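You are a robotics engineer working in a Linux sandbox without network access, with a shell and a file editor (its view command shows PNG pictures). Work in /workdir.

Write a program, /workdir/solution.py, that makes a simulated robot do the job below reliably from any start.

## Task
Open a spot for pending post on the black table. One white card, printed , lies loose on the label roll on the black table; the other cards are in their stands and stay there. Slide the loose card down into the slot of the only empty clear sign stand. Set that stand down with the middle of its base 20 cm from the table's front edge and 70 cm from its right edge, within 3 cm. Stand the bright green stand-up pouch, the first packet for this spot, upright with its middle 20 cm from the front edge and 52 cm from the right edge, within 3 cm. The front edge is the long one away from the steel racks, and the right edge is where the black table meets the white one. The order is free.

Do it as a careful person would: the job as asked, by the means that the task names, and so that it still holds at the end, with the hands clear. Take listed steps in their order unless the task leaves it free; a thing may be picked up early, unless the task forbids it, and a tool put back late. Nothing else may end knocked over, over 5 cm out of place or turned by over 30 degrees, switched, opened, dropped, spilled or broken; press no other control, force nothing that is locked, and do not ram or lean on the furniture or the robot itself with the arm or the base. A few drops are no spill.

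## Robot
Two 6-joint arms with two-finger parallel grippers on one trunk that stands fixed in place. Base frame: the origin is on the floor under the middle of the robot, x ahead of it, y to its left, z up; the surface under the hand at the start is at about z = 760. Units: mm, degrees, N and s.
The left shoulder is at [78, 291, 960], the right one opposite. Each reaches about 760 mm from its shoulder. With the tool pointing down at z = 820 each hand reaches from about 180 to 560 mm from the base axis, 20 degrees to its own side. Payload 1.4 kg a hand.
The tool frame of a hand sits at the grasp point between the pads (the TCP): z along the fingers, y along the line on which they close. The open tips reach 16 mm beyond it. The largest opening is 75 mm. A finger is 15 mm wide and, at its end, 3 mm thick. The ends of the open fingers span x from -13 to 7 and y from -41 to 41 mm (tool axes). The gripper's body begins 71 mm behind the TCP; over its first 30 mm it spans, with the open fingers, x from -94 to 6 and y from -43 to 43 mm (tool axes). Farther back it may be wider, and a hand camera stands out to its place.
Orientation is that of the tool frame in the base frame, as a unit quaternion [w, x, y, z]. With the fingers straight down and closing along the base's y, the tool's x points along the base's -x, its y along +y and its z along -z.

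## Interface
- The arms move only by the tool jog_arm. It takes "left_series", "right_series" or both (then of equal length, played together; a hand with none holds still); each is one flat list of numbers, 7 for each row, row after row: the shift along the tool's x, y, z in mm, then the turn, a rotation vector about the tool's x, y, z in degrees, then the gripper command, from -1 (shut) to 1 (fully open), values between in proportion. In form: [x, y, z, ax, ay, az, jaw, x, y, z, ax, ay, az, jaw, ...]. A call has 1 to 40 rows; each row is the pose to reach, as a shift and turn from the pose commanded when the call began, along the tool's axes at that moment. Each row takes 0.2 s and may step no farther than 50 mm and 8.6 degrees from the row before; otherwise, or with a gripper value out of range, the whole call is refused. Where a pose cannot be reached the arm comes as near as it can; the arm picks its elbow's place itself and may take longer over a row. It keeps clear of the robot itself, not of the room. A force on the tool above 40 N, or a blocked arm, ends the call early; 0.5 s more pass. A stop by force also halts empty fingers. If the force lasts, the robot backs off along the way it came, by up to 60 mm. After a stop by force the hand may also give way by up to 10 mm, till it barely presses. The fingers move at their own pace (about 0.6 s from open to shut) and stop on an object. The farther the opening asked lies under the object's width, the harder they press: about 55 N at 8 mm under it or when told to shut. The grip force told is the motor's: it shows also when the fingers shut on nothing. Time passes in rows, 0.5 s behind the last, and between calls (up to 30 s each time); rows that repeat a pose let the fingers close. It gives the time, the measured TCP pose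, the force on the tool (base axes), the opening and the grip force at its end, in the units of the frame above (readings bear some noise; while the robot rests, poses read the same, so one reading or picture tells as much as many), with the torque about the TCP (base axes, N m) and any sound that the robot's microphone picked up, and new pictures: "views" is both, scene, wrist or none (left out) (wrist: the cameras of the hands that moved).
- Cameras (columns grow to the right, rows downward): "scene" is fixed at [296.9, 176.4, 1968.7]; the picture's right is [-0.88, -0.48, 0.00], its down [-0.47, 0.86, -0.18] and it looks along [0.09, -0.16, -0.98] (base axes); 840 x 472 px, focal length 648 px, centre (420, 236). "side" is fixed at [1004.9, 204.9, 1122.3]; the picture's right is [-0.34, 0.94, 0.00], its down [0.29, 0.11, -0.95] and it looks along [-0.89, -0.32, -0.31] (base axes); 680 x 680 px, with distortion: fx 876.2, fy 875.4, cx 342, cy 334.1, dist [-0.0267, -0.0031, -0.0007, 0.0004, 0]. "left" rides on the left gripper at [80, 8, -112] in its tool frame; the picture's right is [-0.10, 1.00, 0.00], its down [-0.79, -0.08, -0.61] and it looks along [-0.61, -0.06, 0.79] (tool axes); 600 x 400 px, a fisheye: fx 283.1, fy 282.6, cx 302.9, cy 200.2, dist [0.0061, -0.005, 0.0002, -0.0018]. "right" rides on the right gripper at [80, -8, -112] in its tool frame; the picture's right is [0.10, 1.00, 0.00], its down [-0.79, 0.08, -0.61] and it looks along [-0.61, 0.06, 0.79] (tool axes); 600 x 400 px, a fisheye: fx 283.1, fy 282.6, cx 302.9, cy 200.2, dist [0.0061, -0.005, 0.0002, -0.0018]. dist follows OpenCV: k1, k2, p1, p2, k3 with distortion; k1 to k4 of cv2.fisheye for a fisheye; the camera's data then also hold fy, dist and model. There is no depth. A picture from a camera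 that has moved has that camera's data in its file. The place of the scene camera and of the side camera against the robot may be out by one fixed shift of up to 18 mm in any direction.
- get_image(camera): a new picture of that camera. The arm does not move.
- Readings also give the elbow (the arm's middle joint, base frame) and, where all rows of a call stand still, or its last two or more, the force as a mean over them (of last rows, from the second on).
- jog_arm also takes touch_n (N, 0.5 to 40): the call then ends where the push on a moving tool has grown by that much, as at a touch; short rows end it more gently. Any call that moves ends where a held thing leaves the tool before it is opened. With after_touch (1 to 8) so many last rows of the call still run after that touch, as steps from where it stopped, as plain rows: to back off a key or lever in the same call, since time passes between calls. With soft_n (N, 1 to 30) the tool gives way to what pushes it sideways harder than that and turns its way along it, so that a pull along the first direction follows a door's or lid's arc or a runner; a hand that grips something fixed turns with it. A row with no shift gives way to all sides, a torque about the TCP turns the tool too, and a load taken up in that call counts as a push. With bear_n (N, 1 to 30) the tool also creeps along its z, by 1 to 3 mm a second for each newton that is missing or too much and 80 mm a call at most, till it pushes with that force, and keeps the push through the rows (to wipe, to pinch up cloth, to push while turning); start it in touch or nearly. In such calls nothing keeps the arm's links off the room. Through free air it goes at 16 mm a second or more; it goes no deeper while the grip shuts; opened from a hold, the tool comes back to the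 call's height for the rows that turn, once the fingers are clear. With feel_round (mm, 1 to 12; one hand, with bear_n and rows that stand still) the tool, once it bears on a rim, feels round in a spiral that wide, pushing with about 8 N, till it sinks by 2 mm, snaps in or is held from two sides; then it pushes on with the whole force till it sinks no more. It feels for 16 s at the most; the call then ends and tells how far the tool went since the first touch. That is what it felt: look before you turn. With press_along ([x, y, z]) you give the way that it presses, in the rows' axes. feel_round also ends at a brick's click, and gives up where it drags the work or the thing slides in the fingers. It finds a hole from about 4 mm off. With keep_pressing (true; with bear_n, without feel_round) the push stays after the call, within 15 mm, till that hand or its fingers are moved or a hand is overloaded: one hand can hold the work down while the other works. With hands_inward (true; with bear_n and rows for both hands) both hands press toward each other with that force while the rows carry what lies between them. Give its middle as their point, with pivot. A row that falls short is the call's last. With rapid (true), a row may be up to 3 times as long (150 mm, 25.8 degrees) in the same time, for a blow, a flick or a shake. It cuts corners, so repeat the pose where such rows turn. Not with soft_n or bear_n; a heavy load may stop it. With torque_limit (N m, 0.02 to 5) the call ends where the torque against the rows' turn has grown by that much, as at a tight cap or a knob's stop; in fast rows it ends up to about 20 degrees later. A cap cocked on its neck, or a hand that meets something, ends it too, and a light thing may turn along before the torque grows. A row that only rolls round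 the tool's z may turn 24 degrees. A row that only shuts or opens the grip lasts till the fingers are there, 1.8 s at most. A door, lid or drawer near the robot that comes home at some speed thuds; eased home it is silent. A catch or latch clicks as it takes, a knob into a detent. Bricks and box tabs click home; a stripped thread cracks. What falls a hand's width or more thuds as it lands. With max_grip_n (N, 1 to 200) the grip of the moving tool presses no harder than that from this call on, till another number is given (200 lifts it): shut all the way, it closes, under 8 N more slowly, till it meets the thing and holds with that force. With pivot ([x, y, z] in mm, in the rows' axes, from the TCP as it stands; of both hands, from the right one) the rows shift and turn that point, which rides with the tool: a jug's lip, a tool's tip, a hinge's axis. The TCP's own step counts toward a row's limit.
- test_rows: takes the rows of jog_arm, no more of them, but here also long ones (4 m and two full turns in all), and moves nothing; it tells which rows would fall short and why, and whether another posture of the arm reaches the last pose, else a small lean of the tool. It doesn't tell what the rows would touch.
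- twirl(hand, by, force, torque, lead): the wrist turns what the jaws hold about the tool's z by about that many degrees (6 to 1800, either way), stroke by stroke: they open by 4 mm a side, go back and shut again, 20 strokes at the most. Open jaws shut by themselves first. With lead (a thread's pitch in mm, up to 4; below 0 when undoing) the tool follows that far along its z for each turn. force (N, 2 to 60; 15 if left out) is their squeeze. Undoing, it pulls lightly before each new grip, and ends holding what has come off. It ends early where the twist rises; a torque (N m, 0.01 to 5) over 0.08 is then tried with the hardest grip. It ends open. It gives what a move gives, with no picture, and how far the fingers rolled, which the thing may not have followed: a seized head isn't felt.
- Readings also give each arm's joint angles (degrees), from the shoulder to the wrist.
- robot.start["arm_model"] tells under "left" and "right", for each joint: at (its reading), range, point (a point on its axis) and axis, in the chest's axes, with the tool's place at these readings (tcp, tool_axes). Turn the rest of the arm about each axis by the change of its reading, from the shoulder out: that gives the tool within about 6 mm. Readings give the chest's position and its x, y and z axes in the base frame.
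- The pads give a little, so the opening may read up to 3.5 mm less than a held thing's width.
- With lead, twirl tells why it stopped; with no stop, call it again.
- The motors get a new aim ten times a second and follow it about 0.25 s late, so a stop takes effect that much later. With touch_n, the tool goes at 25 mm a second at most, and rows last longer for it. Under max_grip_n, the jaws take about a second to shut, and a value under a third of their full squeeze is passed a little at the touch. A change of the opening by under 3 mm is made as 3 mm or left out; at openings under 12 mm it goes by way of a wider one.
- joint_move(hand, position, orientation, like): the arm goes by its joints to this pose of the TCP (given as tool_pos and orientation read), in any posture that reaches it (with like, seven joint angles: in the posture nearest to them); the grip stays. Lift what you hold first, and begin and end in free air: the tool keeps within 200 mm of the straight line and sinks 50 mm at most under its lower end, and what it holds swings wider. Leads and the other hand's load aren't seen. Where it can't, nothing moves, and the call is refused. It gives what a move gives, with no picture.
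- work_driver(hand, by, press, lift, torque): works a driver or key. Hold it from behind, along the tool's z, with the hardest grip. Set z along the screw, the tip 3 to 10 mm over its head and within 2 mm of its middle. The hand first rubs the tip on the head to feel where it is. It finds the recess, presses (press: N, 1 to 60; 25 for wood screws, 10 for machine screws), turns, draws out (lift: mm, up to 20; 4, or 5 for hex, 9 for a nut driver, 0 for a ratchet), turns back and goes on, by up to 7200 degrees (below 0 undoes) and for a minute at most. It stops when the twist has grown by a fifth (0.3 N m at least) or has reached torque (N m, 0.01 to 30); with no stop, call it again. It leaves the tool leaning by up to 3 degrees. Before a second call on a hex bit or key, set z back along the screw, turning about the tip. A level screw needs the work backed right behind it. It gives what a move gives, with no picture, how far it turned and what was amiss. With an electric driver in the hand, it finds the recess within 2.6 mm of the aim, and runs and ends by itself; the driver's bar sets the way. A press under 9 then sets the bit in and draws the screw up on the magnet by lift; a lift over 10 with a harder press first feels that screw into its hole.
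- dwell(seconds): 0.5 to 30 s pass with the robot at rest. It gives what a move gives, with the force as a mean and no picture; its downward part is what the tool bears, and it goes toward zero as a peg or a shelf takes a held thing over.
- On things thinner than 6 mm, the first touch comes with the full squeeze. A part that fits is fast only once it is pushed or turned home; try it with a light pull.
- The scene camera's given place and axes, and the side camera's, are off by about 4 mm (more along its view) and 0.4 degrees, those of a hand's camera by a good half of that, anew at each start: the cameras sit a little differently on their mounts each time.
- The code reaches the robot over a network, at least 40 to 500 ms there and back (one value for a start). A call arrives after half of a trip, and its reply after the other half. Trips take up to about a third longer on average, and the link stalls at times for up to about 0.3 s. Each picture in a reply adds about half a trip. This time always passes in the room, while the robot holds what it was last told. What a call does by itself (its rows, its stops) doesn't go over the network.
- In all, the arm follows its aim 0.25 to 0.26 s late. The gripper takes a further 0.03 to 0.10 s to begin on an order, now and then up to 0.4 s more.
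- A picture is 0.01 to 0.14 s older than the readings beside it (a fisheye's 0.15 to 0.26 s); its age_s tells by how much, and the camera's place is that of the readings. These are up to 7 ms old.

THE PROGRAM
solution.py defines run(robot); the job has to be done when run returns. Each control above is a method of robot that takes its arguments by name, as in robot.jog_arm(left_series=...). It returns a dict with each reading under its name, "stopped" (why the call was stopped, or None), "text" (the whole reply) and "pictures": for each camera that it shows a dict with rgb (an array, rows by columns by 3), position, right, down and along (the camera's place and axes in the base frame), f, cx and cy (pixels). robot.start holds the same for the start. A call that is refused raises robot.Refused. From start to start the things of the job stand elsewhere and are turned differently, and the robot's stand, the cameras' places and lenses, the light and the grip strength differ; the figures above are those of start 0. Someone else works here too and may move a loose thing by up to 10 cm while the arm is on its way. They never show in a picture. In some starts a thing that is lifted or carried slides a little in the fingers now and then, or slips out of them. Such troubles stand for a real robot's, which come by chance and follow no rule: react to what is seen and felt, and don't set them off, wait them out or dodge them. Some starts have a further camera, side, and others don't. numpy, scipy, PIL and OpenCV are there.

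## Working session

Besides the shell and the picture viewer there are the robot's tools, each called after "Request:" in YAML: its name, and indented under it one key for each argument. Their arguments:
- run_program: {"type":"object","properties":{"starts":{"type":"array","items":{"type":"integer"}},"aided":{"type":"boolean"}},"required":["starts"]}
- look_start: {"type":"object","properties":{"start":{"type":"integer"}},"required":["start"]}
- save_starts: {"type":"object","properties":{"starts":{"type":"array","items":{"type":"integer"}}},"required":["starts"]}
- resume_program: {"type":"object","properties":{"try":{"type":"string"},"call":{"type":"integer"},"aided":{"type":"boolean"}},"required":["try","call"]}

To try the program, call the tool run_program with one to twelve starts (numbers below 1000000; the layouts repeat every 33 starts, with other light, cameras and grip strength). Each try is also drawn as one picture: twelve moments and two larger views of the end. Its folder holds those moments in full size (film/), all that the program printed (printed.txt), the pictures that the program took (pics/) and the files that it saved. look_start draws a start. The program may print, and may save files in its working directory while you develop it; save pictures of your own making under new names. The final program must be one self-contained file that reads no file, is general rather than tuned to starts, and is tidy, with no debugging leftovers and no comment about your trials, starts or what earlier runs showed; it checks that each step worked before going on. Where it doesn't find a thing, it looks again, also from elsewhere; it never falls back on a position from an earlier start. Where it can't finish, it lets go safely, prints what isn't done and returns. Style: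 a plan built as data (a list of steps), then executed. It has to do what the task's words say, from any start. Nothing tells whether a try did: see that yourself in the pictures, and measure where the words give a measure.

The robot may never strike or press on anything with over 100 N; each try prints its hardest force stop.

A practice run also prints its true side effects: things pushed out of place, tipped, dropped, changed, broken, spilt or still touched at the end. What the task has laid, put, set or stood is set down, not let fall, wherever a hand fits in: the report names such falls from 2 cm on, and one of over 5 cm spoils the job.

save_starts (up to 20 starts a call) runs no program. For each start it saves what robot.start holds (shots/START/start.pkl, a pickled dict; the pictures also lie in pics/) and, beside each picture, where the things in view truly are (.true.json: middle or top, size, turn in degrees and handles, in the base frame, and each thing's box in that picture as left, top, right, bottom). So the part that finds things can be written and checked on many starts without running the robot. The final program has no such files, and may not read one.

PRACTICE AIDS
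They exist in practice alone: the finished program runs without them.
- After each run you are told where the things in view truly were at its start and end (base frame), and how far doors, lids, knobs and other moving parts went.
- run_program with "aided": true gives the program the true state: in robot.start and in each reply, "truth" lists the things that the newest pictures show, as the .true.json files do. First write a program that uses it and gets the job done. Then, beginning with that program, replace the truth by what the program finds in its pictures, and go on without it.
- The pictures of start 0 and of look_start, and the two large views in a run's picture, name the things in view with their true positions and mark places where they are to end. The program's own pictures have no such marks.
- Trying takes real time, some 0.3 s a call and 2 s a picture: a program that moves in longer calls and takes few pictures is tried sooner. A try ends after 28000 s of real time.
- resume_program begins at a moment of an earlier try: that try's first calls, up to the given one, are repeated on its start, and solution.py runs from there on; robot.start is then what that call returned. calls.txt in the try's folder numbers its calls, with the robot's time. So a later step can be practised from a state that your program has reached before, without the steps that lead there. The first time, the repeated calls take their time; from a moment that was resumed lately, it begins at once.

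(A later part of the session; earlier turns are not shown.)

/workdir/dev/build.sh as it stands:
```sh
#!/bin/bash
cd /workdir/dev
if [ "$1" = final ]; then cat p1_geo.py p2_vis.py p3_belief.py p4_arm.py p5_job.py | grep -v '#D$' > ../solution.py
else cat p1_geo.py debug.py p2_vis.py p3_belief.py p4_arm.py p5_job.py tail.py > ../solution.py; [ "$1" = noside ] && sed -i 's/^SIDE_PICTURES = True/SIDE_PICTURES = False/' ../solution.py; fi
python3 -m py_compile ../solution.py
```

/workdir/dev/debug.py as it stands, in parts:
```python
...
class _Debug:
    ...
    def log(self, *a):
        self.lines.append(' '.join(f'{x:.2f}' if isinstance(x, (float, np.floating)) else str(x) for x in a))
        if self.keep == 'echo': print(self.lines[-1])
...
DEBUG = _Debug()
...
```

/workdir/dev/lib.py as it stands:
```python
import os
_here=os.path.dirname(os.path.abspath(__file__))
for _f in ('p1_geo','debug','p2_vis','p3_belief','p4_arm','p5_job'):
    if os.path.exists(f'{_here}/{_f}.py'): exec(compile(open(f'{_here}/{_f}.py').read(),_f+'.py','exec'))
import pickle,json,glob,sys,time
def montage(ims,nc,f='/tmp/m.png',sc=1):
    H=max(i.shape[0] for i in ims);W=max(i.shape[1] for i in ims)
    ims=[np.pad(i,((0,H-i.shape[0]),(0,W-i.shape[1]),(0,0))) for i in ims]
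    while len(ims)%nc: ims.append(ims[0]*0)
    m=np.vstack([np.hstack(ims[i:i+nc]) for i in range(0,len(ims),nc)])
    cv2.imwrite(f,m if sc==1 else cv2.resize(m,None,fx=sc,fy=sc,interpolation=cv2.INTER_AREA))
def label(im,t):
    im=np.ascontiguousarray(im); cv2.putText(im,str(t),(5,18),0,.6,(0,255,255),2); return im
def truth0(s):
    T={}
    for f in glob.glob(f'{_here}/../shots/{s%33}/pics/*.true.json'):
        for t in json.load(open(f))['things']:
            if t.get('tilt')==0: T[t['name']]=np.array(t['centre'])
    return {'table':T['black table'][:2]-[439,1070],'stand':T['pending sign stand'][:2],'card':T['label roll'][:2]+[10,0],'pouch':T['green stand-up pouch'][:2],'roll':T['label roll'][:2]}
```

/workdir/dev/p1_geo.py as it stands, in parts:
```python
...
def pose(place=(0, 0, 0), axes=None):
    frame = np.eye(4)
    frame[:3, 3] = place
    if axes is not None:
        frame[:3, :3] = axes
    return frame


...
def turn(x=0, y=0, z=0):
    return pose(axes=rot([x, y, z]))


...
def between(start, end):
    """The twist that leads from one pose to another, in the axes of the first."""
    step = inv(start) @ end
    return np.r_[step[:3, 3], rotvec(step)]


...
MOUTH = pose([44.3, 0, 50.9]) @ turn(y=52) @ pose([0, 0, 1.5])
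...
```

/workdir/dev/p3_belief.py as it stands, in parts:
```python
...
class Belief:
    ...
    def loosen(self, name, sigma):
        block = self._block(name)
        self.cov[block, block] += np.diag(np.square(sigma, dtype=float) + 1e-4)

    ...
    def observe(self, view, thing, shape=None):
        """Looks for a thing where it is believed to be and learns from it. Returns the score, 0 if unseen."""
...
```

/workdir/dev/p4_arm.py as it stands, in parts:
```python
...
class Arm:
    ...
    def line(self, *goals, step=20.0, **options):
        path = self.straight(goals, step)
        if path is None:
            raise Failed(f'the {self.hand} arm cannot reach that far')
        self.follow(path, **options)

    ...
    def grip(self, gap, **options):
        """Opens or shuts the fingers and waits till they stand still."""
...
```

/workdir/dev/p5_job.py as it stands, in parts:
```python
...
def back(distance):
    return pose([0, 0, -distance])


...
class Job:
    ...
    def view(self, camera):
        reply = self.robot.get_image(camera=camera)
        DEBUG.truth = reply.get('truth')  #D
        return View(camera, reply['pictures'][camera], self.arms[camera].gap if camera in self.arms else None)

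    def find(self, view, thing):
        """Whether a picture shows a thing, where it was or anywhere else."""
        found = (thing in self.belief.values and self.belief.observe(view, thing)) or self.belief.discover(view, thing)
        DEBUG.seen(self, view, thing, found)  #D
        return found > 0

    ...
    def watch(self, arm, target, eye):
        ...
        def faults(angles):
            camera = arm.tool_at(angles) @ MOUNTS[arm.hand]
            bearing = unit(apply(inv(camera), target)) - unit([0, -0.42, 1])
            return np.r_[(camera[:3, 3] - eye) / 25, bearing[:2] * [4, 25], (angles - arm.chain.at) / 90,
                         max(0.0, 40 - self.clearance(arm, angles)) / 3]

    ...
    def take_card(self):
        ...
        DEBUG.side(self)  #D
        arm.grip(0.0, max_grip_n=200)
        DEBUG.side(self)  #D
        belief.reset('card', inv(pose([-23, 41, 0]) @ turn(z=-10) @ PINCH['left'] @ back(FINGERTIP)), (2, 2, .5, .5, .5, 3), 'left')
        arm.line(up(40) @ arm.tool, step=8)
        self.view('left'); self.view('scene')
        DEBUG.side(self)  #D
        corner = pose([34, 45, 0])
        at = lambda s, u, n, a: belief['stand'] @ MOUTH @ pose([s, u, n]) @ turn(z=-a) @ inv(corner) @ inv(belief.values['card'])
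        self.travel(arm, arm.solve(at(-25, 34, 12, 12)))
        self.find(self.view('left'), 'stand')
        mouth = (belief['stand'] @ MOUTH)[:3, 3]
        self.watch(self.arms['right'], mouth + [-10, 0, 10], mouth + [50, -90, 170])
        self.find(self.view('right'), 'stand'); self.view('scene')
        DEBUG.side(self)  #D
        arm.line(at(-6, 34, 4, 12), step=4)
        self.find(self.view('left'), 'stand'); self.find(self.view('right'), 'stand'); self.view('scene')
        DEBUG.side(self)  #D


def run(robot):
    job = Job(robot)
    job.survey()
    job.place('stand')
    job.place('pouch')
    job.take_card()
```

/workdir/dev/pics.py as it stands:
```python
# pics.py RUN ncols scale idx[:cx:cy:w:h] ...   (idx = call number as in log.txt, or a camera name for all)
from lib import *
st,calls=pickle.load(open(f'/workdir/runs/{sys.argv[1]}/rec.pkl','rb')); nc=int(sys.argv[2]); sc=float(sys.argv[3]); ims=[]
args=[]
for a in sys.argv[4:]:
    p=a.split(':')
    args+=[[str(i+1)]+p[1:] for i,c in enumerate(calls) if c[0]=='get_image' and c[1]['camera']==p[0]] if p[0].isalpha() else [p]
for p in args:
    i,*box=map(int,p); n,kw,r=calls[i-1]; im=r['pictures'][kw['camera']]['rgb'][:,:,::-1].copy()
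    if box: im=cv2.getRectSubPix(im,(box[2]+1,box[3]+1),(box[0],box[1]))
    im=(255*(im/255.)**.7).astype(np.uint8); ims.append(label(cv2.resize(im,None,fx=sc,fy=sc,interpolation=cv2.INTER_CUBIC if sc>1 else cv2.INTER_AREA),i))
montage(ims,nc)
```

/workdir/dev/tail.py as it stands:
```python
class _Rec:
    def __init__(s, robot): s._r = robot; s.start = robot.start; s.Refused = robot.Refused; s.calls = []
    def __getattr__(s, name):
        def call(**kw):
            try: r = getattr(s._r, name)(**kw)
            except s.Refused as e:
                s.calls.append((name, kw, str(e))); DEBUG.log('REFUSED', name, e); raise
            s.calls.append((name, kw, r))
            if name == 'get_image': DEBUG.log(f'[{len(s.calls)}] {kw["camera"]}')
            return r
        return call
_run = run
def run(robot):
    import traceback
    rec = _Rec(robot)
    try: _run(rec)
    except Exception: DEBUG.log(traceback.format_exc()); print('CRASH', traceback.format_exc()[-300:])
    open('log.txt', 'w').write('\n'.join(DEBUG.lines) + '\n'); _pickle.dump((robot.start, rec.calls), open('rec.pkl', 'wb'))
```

```bash
cd /workdir; d=$(ls -d runs/* | tail -1); echo $d; tail -n +14 $d/log.txt | cut -c1-200
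```

```text
runs/006_start0
see left stand 0.95 [412.6  58.1 760. ] -0.04 ([413.0, 58.0, 786.0], 90.0, 0)
   l t 21.10 n 4 at [464.3  63.8 802.3] err [0.  0.6 0.8] dq [-0.2  -0.21  0.02  0.23 -0.39  0.07] F [-4.6, 4.7, 3.5] gap 36.00 0.10  
   grip l t 22.60 [466.3  62.6 803.9] 2.40 54.50 
   grip l t 23.70 [465.9  61.9 803.9] 2.40 55.50 
   l t 25.70 n 5 at [462.4  63.2 818.6] err [-3.4  1.3 -7.4] dq [ 0.03  0.72  0.06  0.47 -0.17 -0.  ] F [-0.4, 0.6, -5.9] gap 2.40 55.20  
[15] left
held 1.00 [ 1.17 -1.24  0.67 -0.27 -0.34 -0.14]
[16] side
side card ([510.0, -120.0, 828.0], 90.0, 0) stand ([411.0, 59.0, 802.0], 90.0, 1) pouch ([391.0, -104.0, 830.0], -90.0, 0) roll ([500.0, -120.0, 793.0], -90.0, 0)
   l t 29.60 n 8 at [536.6 169.8 822.4] err [-2.4  1.3 -2.6] dq [-0.04 -0.01  0.57 -0.27  0.12 -0.07] F [-5.6, 0.8, 0.1] gap 2.40 55.50  
[18] left
held 0.97 [ 1.57 -1.21  0.13 -0.53 -0.13 -0.6 ]
   l t 32.50 n 6 at [538.  168.4 802.6] err [-0.3 -0.2 -0.1] dq [ 0.15 -0.03 -0.05  0.18  0.34  0.21] F [0.4, 0.8, 1.5] gap 2.40 55.00  
   grip l t 33.90 [538.2 168.4 802.9] 36.40 0.00 
   l t 35.60 n 4 at [507.6 196.3 845.4] err [ 1.6 -1.8  1.5] dq [ 0.15  0.04 -0.02 -0.61 -0.1   0.09] F [3.7, -2.2, -2.3] gap 36.40 0.10  
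[22] left
see left stand 0.99 [487.1 163.3 760. ] 0.22 ([487.0, 164.0, 786.0], 90.0, 0)
   l t 41.10 n 19 at [ 261.3  449.8 1002.2] err [ 1.5 -0.5  2.4] dq [ 0.17 -0.39 -0.25 -0.05 -0.19 -0.11] F [-3.3, -2.5, -3.5] gap 75.00 0.00  
[24] scene
see scene stand 0.96 [487.9 164.  760. ] 0.20 ([487.0, 164.0, 786.0], 90.0, 0)
miss stand 4.35
   r t 46.00 n 16 at [ 365.3 -105.4  943.4] err [-1.6 -0.2  1.7] dq [ 0.01 -0.73  0.56 -0.26 -0.27 -0.12] F [0.8, -0.3, 2.8] gap 66.00 0.00  
[26] right
see right pouch 0.98 [ 389.4 -104.8  760. ] 0.15 ([391.0, -104.0, 830.0], -90.0, 0)
   r t 48.00 n 2 at [ 372.3 -104.   922.8] err [-1.   0.6  1.6] dq [ 0.14  0.09 -0.53  0.76 -0.03  0.14] F [1.5, 3.3, 2.5] gap 66.00 0.10  
[28] right
see right pouch 0.95 [ 389.  -104.5  760. ] 0.25 ([391.0, -104.0, 830.0], -90.0, 0)
   r t 50.60 n 5 at [ 388.7 -103.2  875.8] err [-1.   0.6 -0.5] dq [ 0.28  0.23 -0.24  0.38  0.3  -0.04] F [0.1, 1.0, 2.1] gap 66.00 0.00  
   grip r t 55.50 [ 388.8 -103.7  875.1] 6.80 11.10 
   grip r t 56.70 [ 389.1 -104.3  875.1] 6.60 10.00 
   r t 58.60 n 5 at [ 384.2 -107.5  887.4] err [-4.9 -3.2 -9.7] dq [-0.03  0.54  1.4  -0.61 -0.03 -0.09] F [-0.8, 0.4, -4.3] gap 6.50 9.50  
[33] right
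held 1.00 [-0.41 -0.84 -0.8   0.25 -0.09  0.55]
[34] side
side card ([510.0, -120.0, 828.0], 90.0, 0) stand ([487.0, 164.0, 786.0], 90.0, 0) pouch ([382.0, -110.0, 836.0], None, None) roll ([500.0, -120.0, 793.0], -90.0, 0)
   r t 63.40 n 13 at [487.4 -21.1 892.2] err [-2.5 -2.8 -5.7] dq [-0.11 -0.19  1.55 -0.54 -0.07 -0.13] F [-11.8, -7.8, -5.0] gap 6.50 9.30  
[36] right
held 1.00 [-2.25  1.49 -2.77  1.44  0.04  0.46]
   r t 66.20 n 6 at [489.2 -17.7 877.7] err [-2.3  0.6  0.9] dq [ 0.06 -0.1  -0.06  0.47 -0.46 -0.09] F [-1.6, 0.2, 2.0] gap 6.50 9.50  
   grip r t 67.90 [490.6 -17.3 874.7] 66.50 0.10 
   r t 69.80 n 5 at [471.1 -17.7 933.3] err [ 0. -1.  0.] dq [-0.12  0.3  -0.59  0.56 -0.07 -0.08] F [0.0, 0.3, -2.2] gap 66.50 0.10  
[40] right
see right pouch 1.00 [486.3 -20.8 760. ] -0.03 ([481.0, -21.0, 828.0], None, None)
   r t 76.20 n 23 at [ 257.6 -449.1  999.5] err [-2.2  0.6 -0.2] dq [-0.11 -0.22  0.33  0.19 -0.01 -0.24] F [-2.3, 2.4, -0.7] gap 75.00 0.10  
[42] scene
see scene pouch 1.00 [481.5 -21.3 760. ] -0.62 ([481.0, -21.0, 828.0], None, None)
miss pouch 7.08
[43] scene
see scene card 0.83 [ 508.8 -120.   827.5] -0.28 ([510.0, -120.0, 828.0], 90.0, 0)
dip 0
   l t 85.40 n 34 at [424.9 -67.1 898.1] err [-1.1  0.9 -0.4] dq [ 0.08  0.16  0.27 -0.78  0.11 -0.31] F [1.9, -2.6, -1.7] gap 24.40 0.10  
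[45] left
see left card 0.69 [ 508.8 -119.8  827.5] -0.31 ([510.0, -120.0, 828.0], 90.0, 0)
[46] side
side card ([510.0, -120.0, 828.0], 90.0, 0) stand ([487.0, 164.0, 786.0], 90.0, 0) pouch ([481.0, -21.0, 828.0], None, None) roll ([500.0, -120.0, 793.0], -90.0, 0)
   l t 88.40 n 4 at [448.1 -71.4 860.7] err [ 2.3 -0.3  2. ] dq [-0.18 -0.11 -0.53  0.62  0.15 -0.26] F [-2.2, 3.7, 2.4] gap 24.40 0.00  
[48] left
card 0.00
   l t 90.80 n 4 at [448.8 -73.3 829.2] err [ 0.1 -1.4  0.7] dq [ 0.04  0.07 -0.21 -0.04 -0.18 -0.28] F [-2.1, 2.2, 3.6] gap 24.40 0.10  
   l t 92.40 n 3 at [449.  -71.9 828.6] err [0.3 0.  0.1] dq [-0.01  0.08 -0.18 -0.14  0.14  0.43] F [0.5, -2.0, -1.8] gap 24.40 0.20  
[51] left
[52] side
side card ([510.0, -120.0, 828.0], 90.0, 0) stand ([487.0, 164.0, 786.0], 90.0, 0) pouch ([481.0, -21.0, 828.0], None, None) roll ([500.0, -120.0, 793.0], -90.0, 0)
   l t 95.80 n 6 at [470.5 -76.9 829.3] err [ 0.2 -1.1  0.8] dq [ 0.06 -0.09 -0.29  0.41  0.16  0.37] F [-2.1, 3.0, 1.7] gap 24.40 0.10  
   l t 97.40 n 3 at [470.3 -76.1 829. ] err [ 0.  -0.2  0.5] dq [-0.03  0.08  0.05 -0.49 -0.27 -0.23] F [0.2, -2.1, 2.7] gap 24.40 0.10  
[55] left
[56] scene
[57] side
side card ([510.0, -120.0, 828.0], 90.0, 0) stand ([487.0, 164.0, 786.0], 90.0, 0) pouch ([481.0, -21.0, 828.0], None, None) roll ([500.0, -120.0, 793.0], -90.0, 0)
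   grip l t 100.70 [470.3 -76.2 829.3] 0.10 50.40 
[59] side
side card ([510.0, -120.0, 829.0], 90.0, 1) stand ([487.0, 164.0, 786.0], 90.0, 0) pouch ([481.0, -21.0, 828.0], None, None) roll ([500.0, -120.0, 793.0], -90.0, 0)
   l t 103.50 n 6 at [470.6 -75.2 865.3] err [ 0.3  1.  -4. ] dq [-0.09  0.46 -0.03  0.01 -0.05 -0.01] F [2.0, -2.8, -3.8] gap 0.10 50.80  
[61] left
[62] scene
[63] side
side card ([510.0, -120.0, 864.0], 90.0, 1) stand ([487.0, 164.0, 786.0], 90.0, 0) pouch ([481.0, -21.0, 828.0], None, None) roll ([500.0, -120.0, 793.0], -90.0, 0)
   l t 109.70 n 17 at [484.7 213.2 896.3] err [1.1 0.5 1.1] dq [ 0.02  0.05 -0.31  0.24  0.29 -0.15] F [-0.2, 0.6, -1.0] gap 0.10 50.30  
[65] left
see left stand 0.97 [488.4 164.4 760. ] -0.06 ([487.0, 164.0, 786.0], 90.0, 0)
watch [ 36.36  57.46  52.78 -25.18 143.49  25.  ] 1.06 [ 63.99 -91.91 158.82]
   r t 116.90 n 25 at [ 681.2    9.3 1061.9] err [-0.2  0.6  2.7] dq [ 0.12  0.14 -0.48 -0.22  0.4   0.1 ] F [-11.9, -8.7, 0.0] gap 75.00 0.10  
[67] right
see right stand 0.00 [488.4 164.4 760. ] -0.06 ([487.0, 164.0, 786.0], 90.0, 0)
[68] scene
[69] side
side card ([502.0, 162.0, 875.0], 83.0, 52) stand ([487.0, 164.0, 786.0], 90.0, 0) pouch ([481.0, -21.0, 828.0], None, None) roll ([500.0, -120.0, 793.0], -90.0, 0)
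   l t 121.70 n 6 at [487.5 213.2 874. ] err [-1.7  1.1 -1.1] dq [-0.12 -0.1   0.15  0.34 -0.05  0.03] F [-0.3, 0.0, 2.6] gap 0.10 50.10  
[71] left
see left stand 0.89 [488.4 164.4 760. ] -0.07 ([487.0, 164.0, 786.0], 90.0, 0)
[72] right
see right stand 0.00 [488.4 164.4 760. ] -0.07 ([487.0, 164.0, 786.0], 90.0, 0)
[73] scene
[74] side
side card ([504.0, 161.0, 852.0], 83.0, 52) stand ([487.0, 164.0, 786.0], 90.0, 0) pouch ([481.0, -21.0, 828.0], None, None) roll ([500.0, -120.0, 793.0], -90.0, 0)
```

```bash
cd /workdir/dev; python3 pics.py 006_start0 3 0.85 45 48 51 55 61 65 67 71 72; cp /tmp/m.png /tmp/m1.png; python3 pics.py 006_start0 3 0.8 34:340:430:680:480 46:340:430:680:480 57:340:430:680:480 63:340:430:680:480 69:340:430:680:480 74:340:430:680:480
```

```text
(no output)
```

View /tmp/m1.png

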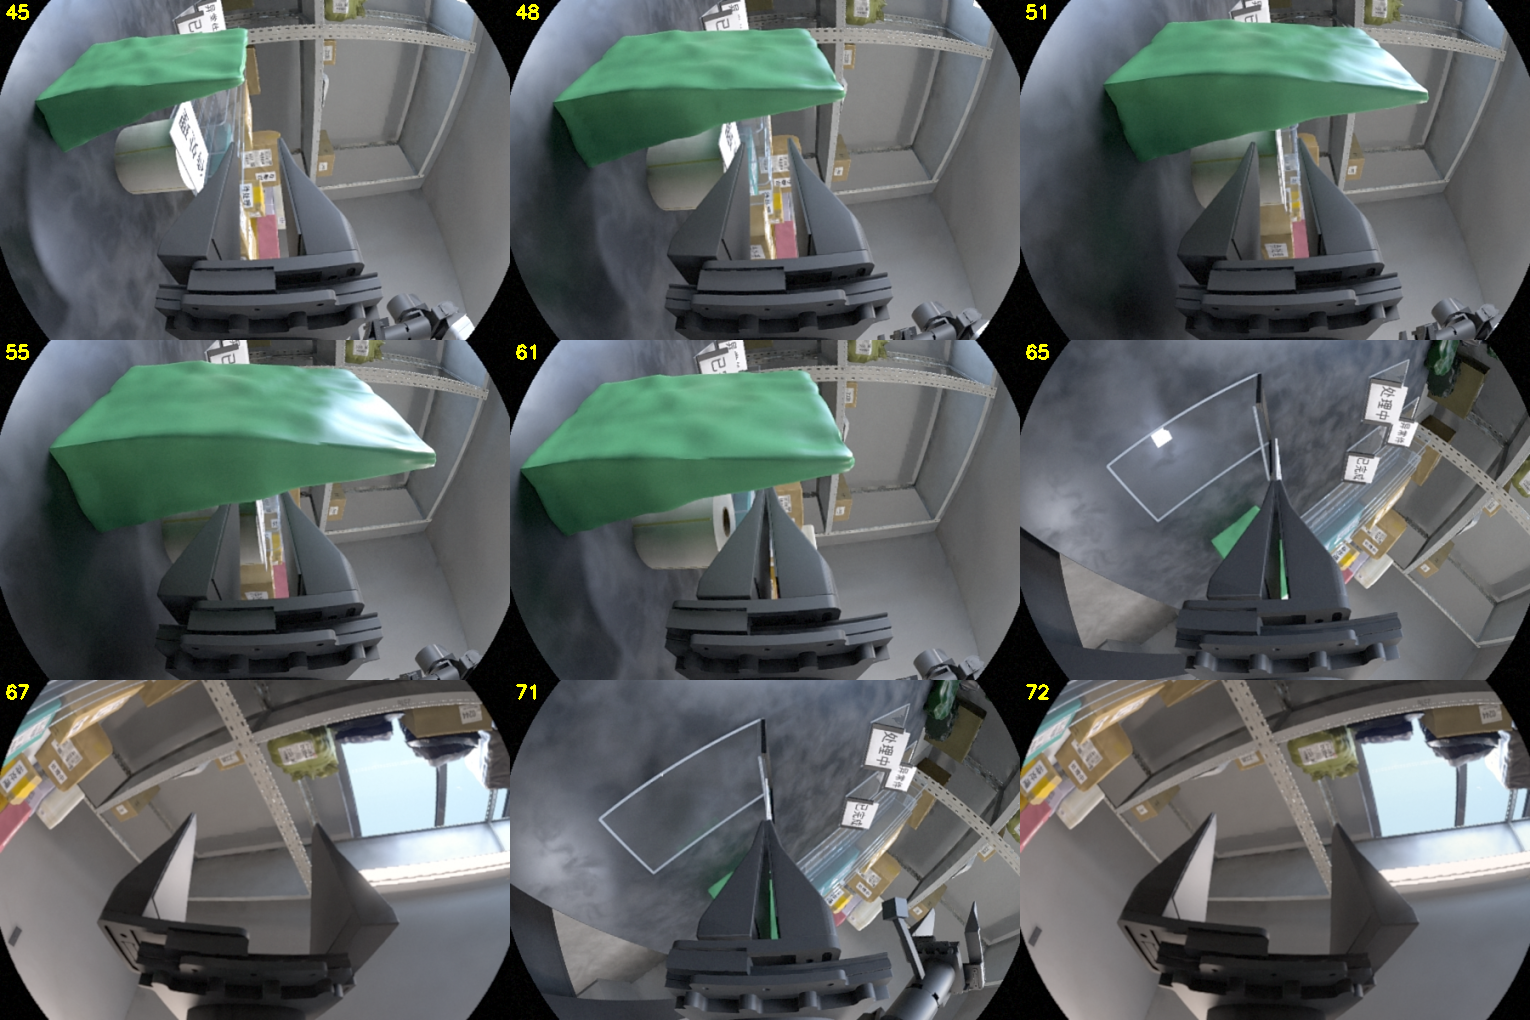

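View /tmp/m.png

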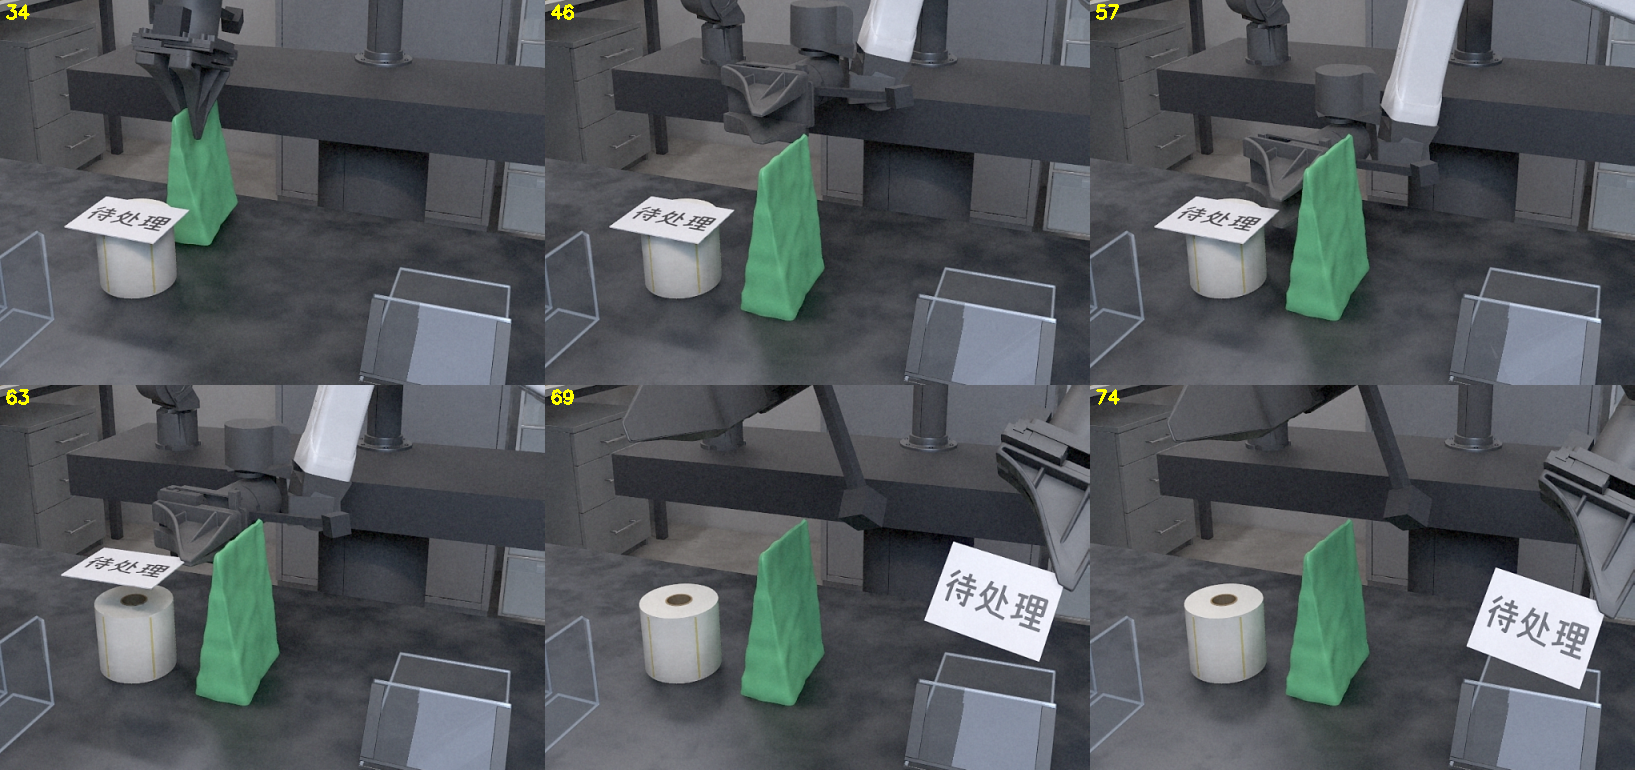

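```bash
cd /workdir/dev; python3 - <<'E'
s=open('p5_job.py').read()
s=s.replace("bearing[:2] * [4, 25]","bearing * [4, 25, 10]")
s=s.replace("""        at = lambda s, u, n, a: belief['stand'] @ MOUTH @ pose([s, u, n]) @ turn(z=-a) @""","""        at = lambda s, u, n, a, w=0: belief['stand'] @ MOUTH @ pose([s, u, n]) @ turn(x=-w) @ turn(z=-a) @""")
i=s.index("        self.find(self.view('right'), 'stand'); self.view('scene')"); j=s.index("def run(robot)")
s=s[:i]+'''        def look():
            views = [self.view(c) for c in ('right', 'left')]
            for v in views:
                for t in ('stand', 'card'):
                    if (v.camera, t) != ('left', 'card'): DEBUG.seen(self, v, t, belief.observe(v, t))
            DEBUG.log('rel', between(belief['stand'] @ MOUTH, belief['card'] @ corner), 'in hand', between(held, belief.values['card']))
            DEBUG.side(self)
        held = belief.values['card']
        look()
        arm.line(at(-6, 35, 4, 12, 3), step=4)
        belief.loosen('card', (1, 1, 0, 0, 0, 1))
        look()
        for way in [(9, 35, 4, 12, 3), (9, 35, -1.5, 12, 3), (9, 45, -1, 12, 2), (9, 45, .5, 0, -1.5), (25, 45, .5, 0, 0), (52, 45, 1, 0, 0)]:
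            arm.line(at(*way), step=2)
            belief.loosen('card', (1, 1, 0, 0, 0, 1)); belief.loosen('stand', (3, 3, 0, 0, 0, 2))
            DEBUG.log('way', way)
            look()
        arm.grip(14)
        arm.line(arm.tool @ back(40), step=8)
        DEBUG.side(self); self.view('right'); self.view('left'); self.view('scene')


'''+s[j:]
open('p5_job.py','w').write(s)
E
./build.sh
```

```text
(no output)
```

Request:
run_program:
  starts: [0]
  aided: true

```text
start 0: the program ran to its end; ended at 167 s after 108 calls; force stops 0; side effects: none; picture: runs/007_start0/film.png
truly, at the start (base frame, mm): status card middle [510.0, -120.0, 828.0], turned 90.0 degrees; pending sign stand slot top [495.0, 58.0, 767.0], turned 90.0 degrees; pending sign stand middle [413.0, 58.0, 786.0], turned 90.0 degrees; black table middle [729.0, 530.0, 380.0], turned -90.0 degrees; green stand-up pouch middle [391.0, -104.0, 830.0], turned -90.0 degrees; label roll middle [500.0, -120.0, 793.0], turned -90.0 degrees
truly, at the end (base frame, mm): status card middle [543.0, 167.0, 793.0], turned 91.0 degrees; pending sign stand slot top [565.0, 167.0, 767.0], turned 91.0 degrees; pending sign stand middle [483.0, 165.0, 786.0], turned 91.0 degrees; black table middle [729.0, 530.0, 380.0], turned -90.0 degrees; green stand-up pouch middle [491.0, -23.0, 828.0]; label roll middle [500.0, -120.0, 793.0], turned -90.0 degrees; status card middle [823.0, 80.0, 793.0], turned -90.0 degrees; status card middle [788.0, -85.0, 793.0], turned -90.0 degrees; in-progress sign stand middle [884.0, 80.0, 786.0], turned -90.0 degrees; done sign stand middle [849.0, -85.0, 786.0], turned -90.0 degrees
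```

```bash
cd /workdir; d=$(ls -d runs/* | tail -1); echo $d; sed -n '/^watch/,$p' $d/log.txt | grep -v '^side' | cut -c1-200; cd dev; python3 pics.py $(basename $d) 4 0.65 right
```

```text
runs/007_start0
watch [ 37.69  45.7   61.18  26.89  59.08 -92.79] 7.90 [  58.11 -159.75  194.51]
   r t 127.80 n 28 at [528.6 126.4 977.6] err [0.5 1.5 5.4] dq [ 0.08 -0.34 -0.06 -0.46  0.01  0.09] F [0.7, -0.7, 0.4] gap 75.00 0.10  
[72] right
[73] left
see right stand 0.86 [487.2 166.4 760. ] 0.08 ([485.0, 164.0, 786.0], 90.0, 0)
see right card 0.95 [500.4 162.3 876. ] -17.90 ([499.0, 161.0, 876.0], 83.0, 51)
see left stand 1.00 [487.3 166.2 760. ] 0.05 ([485.0, 164.0, 786.0], 90.0, 0)
rel [-28.28  33.42  14.4    0.09  -0.41 -11.38] in hand [-0.71 -1.46  0.01  0.22  0.04  0.8 ]
[74] side
   l t 131.90 n 6 at [487.1 216.7 870.1] err [-1.   0.2 -3. ] dq [-0.1   0.36  0.06  0.05 -0.25 -0.13] F [-1.5, -0.5, 1.6] gap 0.10 51.40  
[76] right
[77] left
see right stand 0.83 [487.5 166.5 760. ] 0.11 ([485.0, 164.0, 786.0], 90.0, 0)
see right card 0.96 [506.4 164.5 851.5] -18.84 ([505.0, 163.0, 852.0], 85.0, 52)
see left stand 0.95 [487.6 166.4 760. ] 0.10 ([485.0, 164.0, 786.0], 90.0, 0)
rel [ -5.13  34.82   1.48  -2.79   0.12 -11.99] in hand [-0.95 -1.71  0.02  0.3   0.08  0.92]
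[78] side
   l t 136.50 n 8 at [495.2 218.  858.5] err [-2.5  0.7 -1.9] dq [ 0.02 -0.15  0.58 -0.23  0.16  0.15] F [-4.0, 0.1, 0.7] gap 0.10 52.00  
way (9, 35, 4, 12, 3)
[80] right
[81] left
see right stand 0.60 [487.4 166.5 760. ] 0.17 ([485.0, 164.0, 786.0], 90.0, 0)
see right card 0.95 [514.5 165.2 839.9] -18.77 ([513.0, 164.0, 840.0], 85.0, 52)
see left stand 0.89 [487.4 166.6 760. ] 0.11 ([485.0, 164.0, 786.0], 90.0, 0)
rel [  9.19  35.49   0.81  -3.06  -0.13 -12.03] in hand [-0.92 -1.63  0.03  0.35  0.04  0.74]
[82] side
   l t 140.10 n 3 at [494.8 217.7 859.1] err [1.6 0.4 1.5] dq [-0.16  0.04 -0.47  0.43 -0.19 -0.06] F [4.3, -0.7, 1.9] gap 0.10 52.40  
way (9, 35, -1.5, 12, 3)
[84] right
[85] left
see right stand 0.62 [487.4 166.6 760. ] 0.18 ([485.0, 164.0, 786.0], 90.0, 0)
see right card 0.95 [514.3 165.2 840.5] -18.72 ([513.0, 164.0, 841.0], 85.0, 52)
see left stand 0.96 [487.4 166.5 760. ] 0.13 ([485.0, 164.0, 786.0], 90.0, 0)
rel [  8.59  35.22   1.44  -3.02  -0.43 -12.09] in hand [-0.99 -1.76  0.04  0.38  0.02  0.75]
[86] side
   l t 144.20 n 6 at [493.6 227.1 858.8] err [-0.  -0.4  1.2] dq [ 0.1  -0.25  0.27 -0.46  0.15  0.4 ] F [0.8, -1.4, -1.8] gap 0.10 51.80  
way (9, 45, -1, 12, 2)
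[88] right
[89] left
see right stand 0.68 [485.6 166.8 760. ] 0.72 ([484.0, 164.0, 786.0], 91.0, 0)
see right card 0.94 [512.6 174.6 839.5] -18.57 ([511.0, 173.0, 839.0], 84.0, 52)
see left stand 0.93 [485.5 166.8 760. ] 0.65 ([484.0, 164.0, 786.0], 91.0, 0)
rel [  9.68  44.18   1.53  -1.85  -0.45 -12.32] in hand [-1.08 -1.77  0.05  0.42  0.    0.65]
[90] side
   l t 148.80 n 8 at [493.1 213.5 860.8] err [1.3 0.5 0.4] dq [-0.42  0.01 -0.18  0.02 -0.81  0.01] F [-3.7, 2.1, 0.4] gap 0.10 52.20  
way (9, 45, 0.5, 0, -1.5)
[92] right
[93] left
see right stand 0.64 [485.2 167.3 760. ] 0.72 ([483.0, 165.0, 786.0], 91.0, 0)
see right card 0.94 [516.6 167.3 832.3] -0.42 ([515.0, 166.0, 832.0], 90.0, 52)
see left stand 0.94 [485.2 167.1 760. ] 0.81 ([483.0, 165.0, 786.0], 91.0, 0)
rel [ 9.83 44.41  2.31  1.27 -0.1  -0.71] in hand [-1.1  -1.77  0.04  0.38 -0.06  0.62]
[94] side
   l t 153.40 n 8 at [501.9 213.  847.6] err [ 0.7 -0.3 -0.3] dq [-0.09  0.1   0.08 -0.38 -0.29 -0.23] F [-2.8, 0.4, 1.9] gap 0.10 51.50  
way (25, 45, 0.5, 0, 0)
[96] right
[97] left
see right stand 0.69 [485.2 167.6 760. ] 0.74 ([483.0, 165.0, 786.0], 91.0, 0)
see right card 0.88 [526.1 167.3 819.1] 0.12 ([524.0, 166.0, 819.0], 90.0, 52)
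see left stand 0.95 [485.1 167.5 760. ] 0.76 ([483.0, 165.0, 786.0], 91.0, 0)
rel [25.63 43.72  1.37  0.17 -0.18 -0.39] in hand [-1.34 -2.08  0.04  0.38 -0.06  0.45]
[98] side
   l t 159.10 n 14 at [517.5 214.5 827.2] err [-0.7  0.4  0.4] dq [ 0.01 -0.2   0.35 -0.28  0.11 -0.25] F [-3.0, 0.2, 0.9] gap 0.10 52.20  
way (52, 45, 1, 0, 0)
[100] right
[101] left
see right stand 0.71 [484.4 167.7 760. ] 0.98 ([483.0, 165.0, 786.0], 91.0, 0)
see right card 0.67 [541.7 169.  798.7] 0.93 ([540.0, 168.0, 798.0], 91.0, 52)
see left stand 0.97 [484.4 167.6 760. ] 0.96 ([483.0, 165.0, 786.0], 91.0, 0)
rel [51.67 45.35  1.64  0.32 -0.19 -0.03] in hand [-1.55 -2.09  0.04  0.38 -0.07  0.46]
[102] side
   grip l t 162.40 [520.  214.8 828. ] 14.20 0.10 
   l t 164.60 n 6 at [494.2 223.2 857.1] err [-1.   1.6 -1.5] dq [-0.15  0.13 -0.13  0.57  0.01 -0.1 ] F [3.2, -1.7, -1.1] gap 14.20 0.10  
[105] side
[106] right
[107] left
[108] scene
```

View /tmp/m.png

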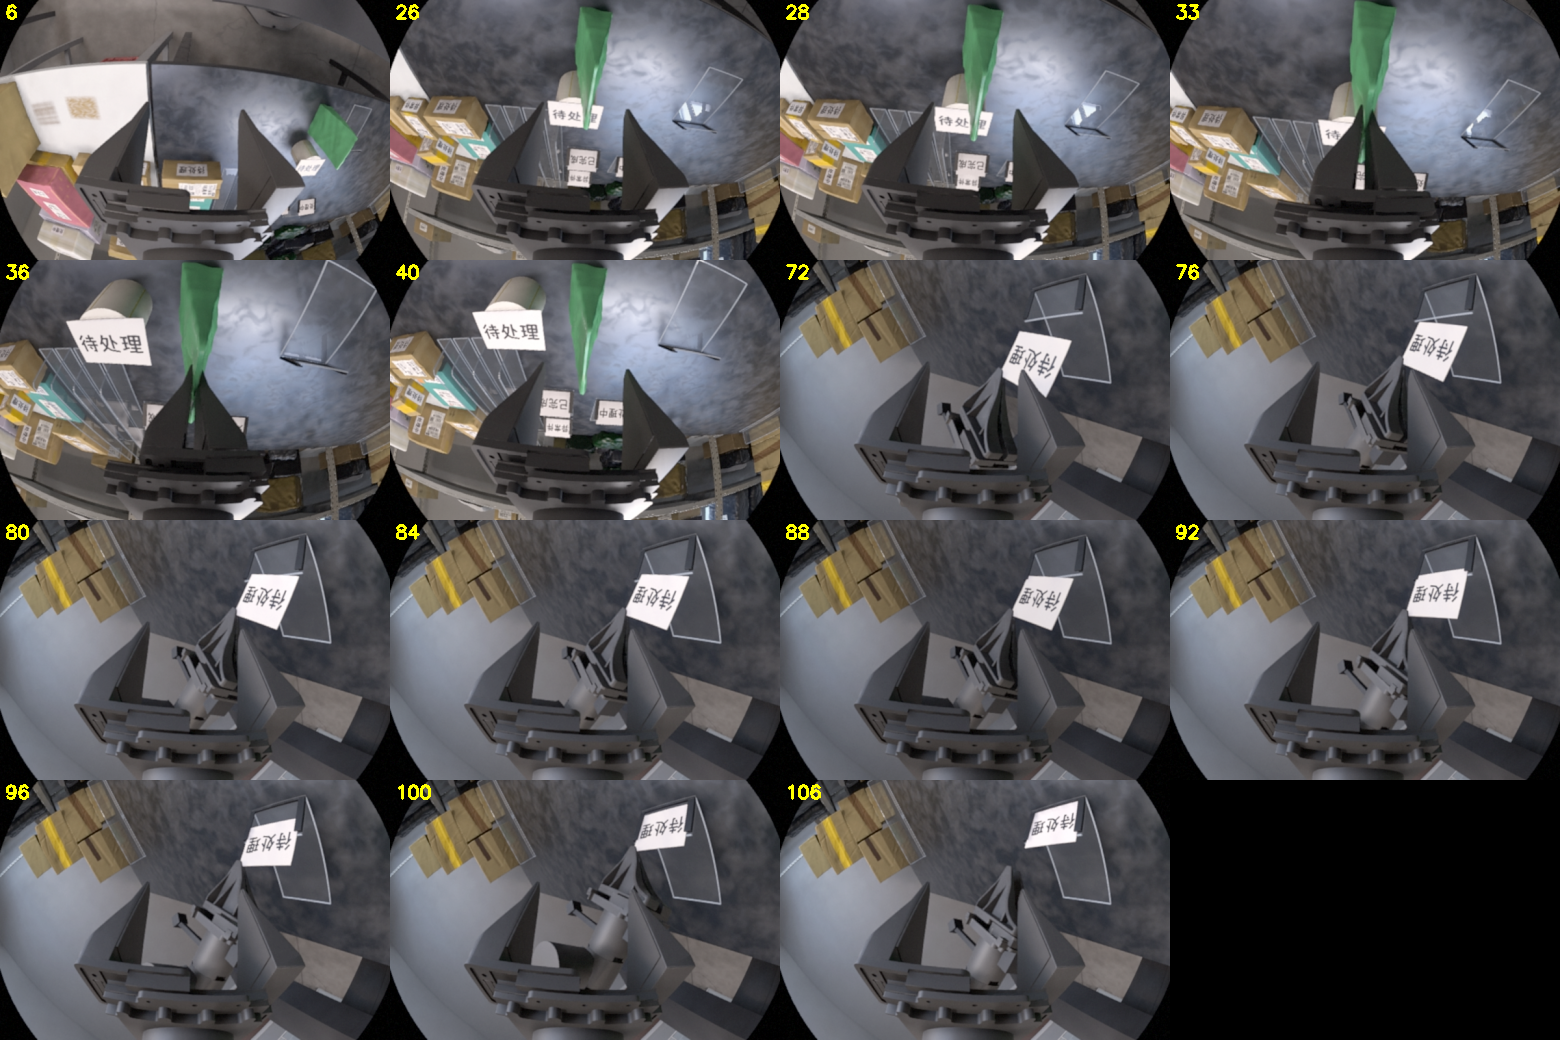

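```bash
cd /workdir/dev; python3 pics.py 007_start0 4 2.6 86:600:530:150:150 90:600:530:150:150 94:600:540:150:150 98:600:560:150:150 102:580:590:150:150 105:580:590:150:150 92:420:85:150:150 96:420:85:150:150 100:420:85:150:150 106:420:85:150:150 108:300:280:150:150 107:290:120:150:150; cat ../runs/007_start0/calls.txt | tail -8; sed -n '/see right pouch/,/miss pouch/p' ../runs/007_start0/log.txt | cut -c1-200
```

```text
101 160.2 s get_image
102 160.9 s get_image
103 162.4 s jog_arm
104 164.6 s jog_arm
105 165.0 s get_image
106 165.6 s get_image
107 166.2 s get_image
108 166.9 s get_image
see right pouch 1.00 [ 389.8 -104.9  760. ] -0.21 ([391.0, -104.0, 830.0], -90.0, 0)
   r t 48.50 n 2 at [ 373.2 -103.7  922.4] err [-0.4  0.9  1.3] dq [ 0.19  0.09 -0.44  0.51  0.13  0.16] F [1.9, 2.1, 1.7] gap 66.00 0.00  
[28] right
see right pouch 0.96 [ 389.5 -104.7  760. ] -0.20 ([391.0, -104.0, 830.0], -90.0, 0)
   r t 51.20 n 5 at [ 390.6 -102.7  876.3] err [ 0.3  1.1 -0. ] dq [ 0.12  0.2  -0.28  0.11  0.04  0.08] F [-0.9, 1.0, 3.2] gap 66.00 0.00  
   grip r t 56.30 [ 390.3 -103.6  874.8] 6.60 10.60 
   grip r t 57.50 [ 390.3 -103.6  874.8] 6.60 10.80 
   r t 60.00 n 5 at [ 387.9 -105.4  891. ] err [-2.3 -1.8 -5.8] dq [-0.05  0.64  0.34  0.04 -0.08 -0.31] F [0.5, 0.5, -2.3] gap 2.90 14.10  
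[33] right
held 0.89 [-0.25  0.51 -1.4  -0.36  0.42  1.84]
[34] side
side card ([510.0, -120.0, 828.0], 90.0, 0) stand ([485.0, 164.0, 786.0], 90.0, 0) pouch ([388.0, -108.0, 830.0], None, None) roll ([500.0, -120.0, 793.0], -90.0, 0)
   r t 64.80 n 13 at [487.1 -21.  893.4] err [-2.8 -0.6 -4.8] dq [-0.    0.5   0.03  0.48 -0.36  0.07] F [-8.8, -7.0, -3.7] gap 2.70 13.00  
[36] right
held 0.79 [ 0.53  0.71 -3.46 -0.78  1.45  1.  ]
   r t 67.70 n 6 at [487.8 -21.2 880. ] err [0.8 0.2 2.8] dq [-0.03 -0.12 -0.39  0.28  0.01  0.11] F [6.1, 3.0, 1.9] gap 2.90 13.50  
   grip r t 70.00 [487.  -21.6 879.5] 66.10 0.10 
   r t 71.90 n 5 at [467.3 -20.5 931.3] err [ 2.2  1.5 -1.7] dq [-0.05  0.23  0.07 -0.73 -0.14 -0.07] F [0.6, -0.4, -2.3] gap 66.10 0.10  
[40] right
see right pouch 1.00 [491.4 -21.5 760. ] 0.14 ([491.0, -23.0, 828.0], None, None)
   r t 78.20 n 23 at [ 258.  -449.4  998.9] err [-2.   0.7 -1. ] dq [ 0.01 -0.33  0.62 -0.12  0.13 -0.15] F [0.6, -0.9, 1.5] gap 75.00 0.10  
[42] scene
see scene pouch 0.97 [489.9 -22.8 760. ] -0.03 ([491.0, -23.0, 828.0], None, None)
miss pouch 2.25
```

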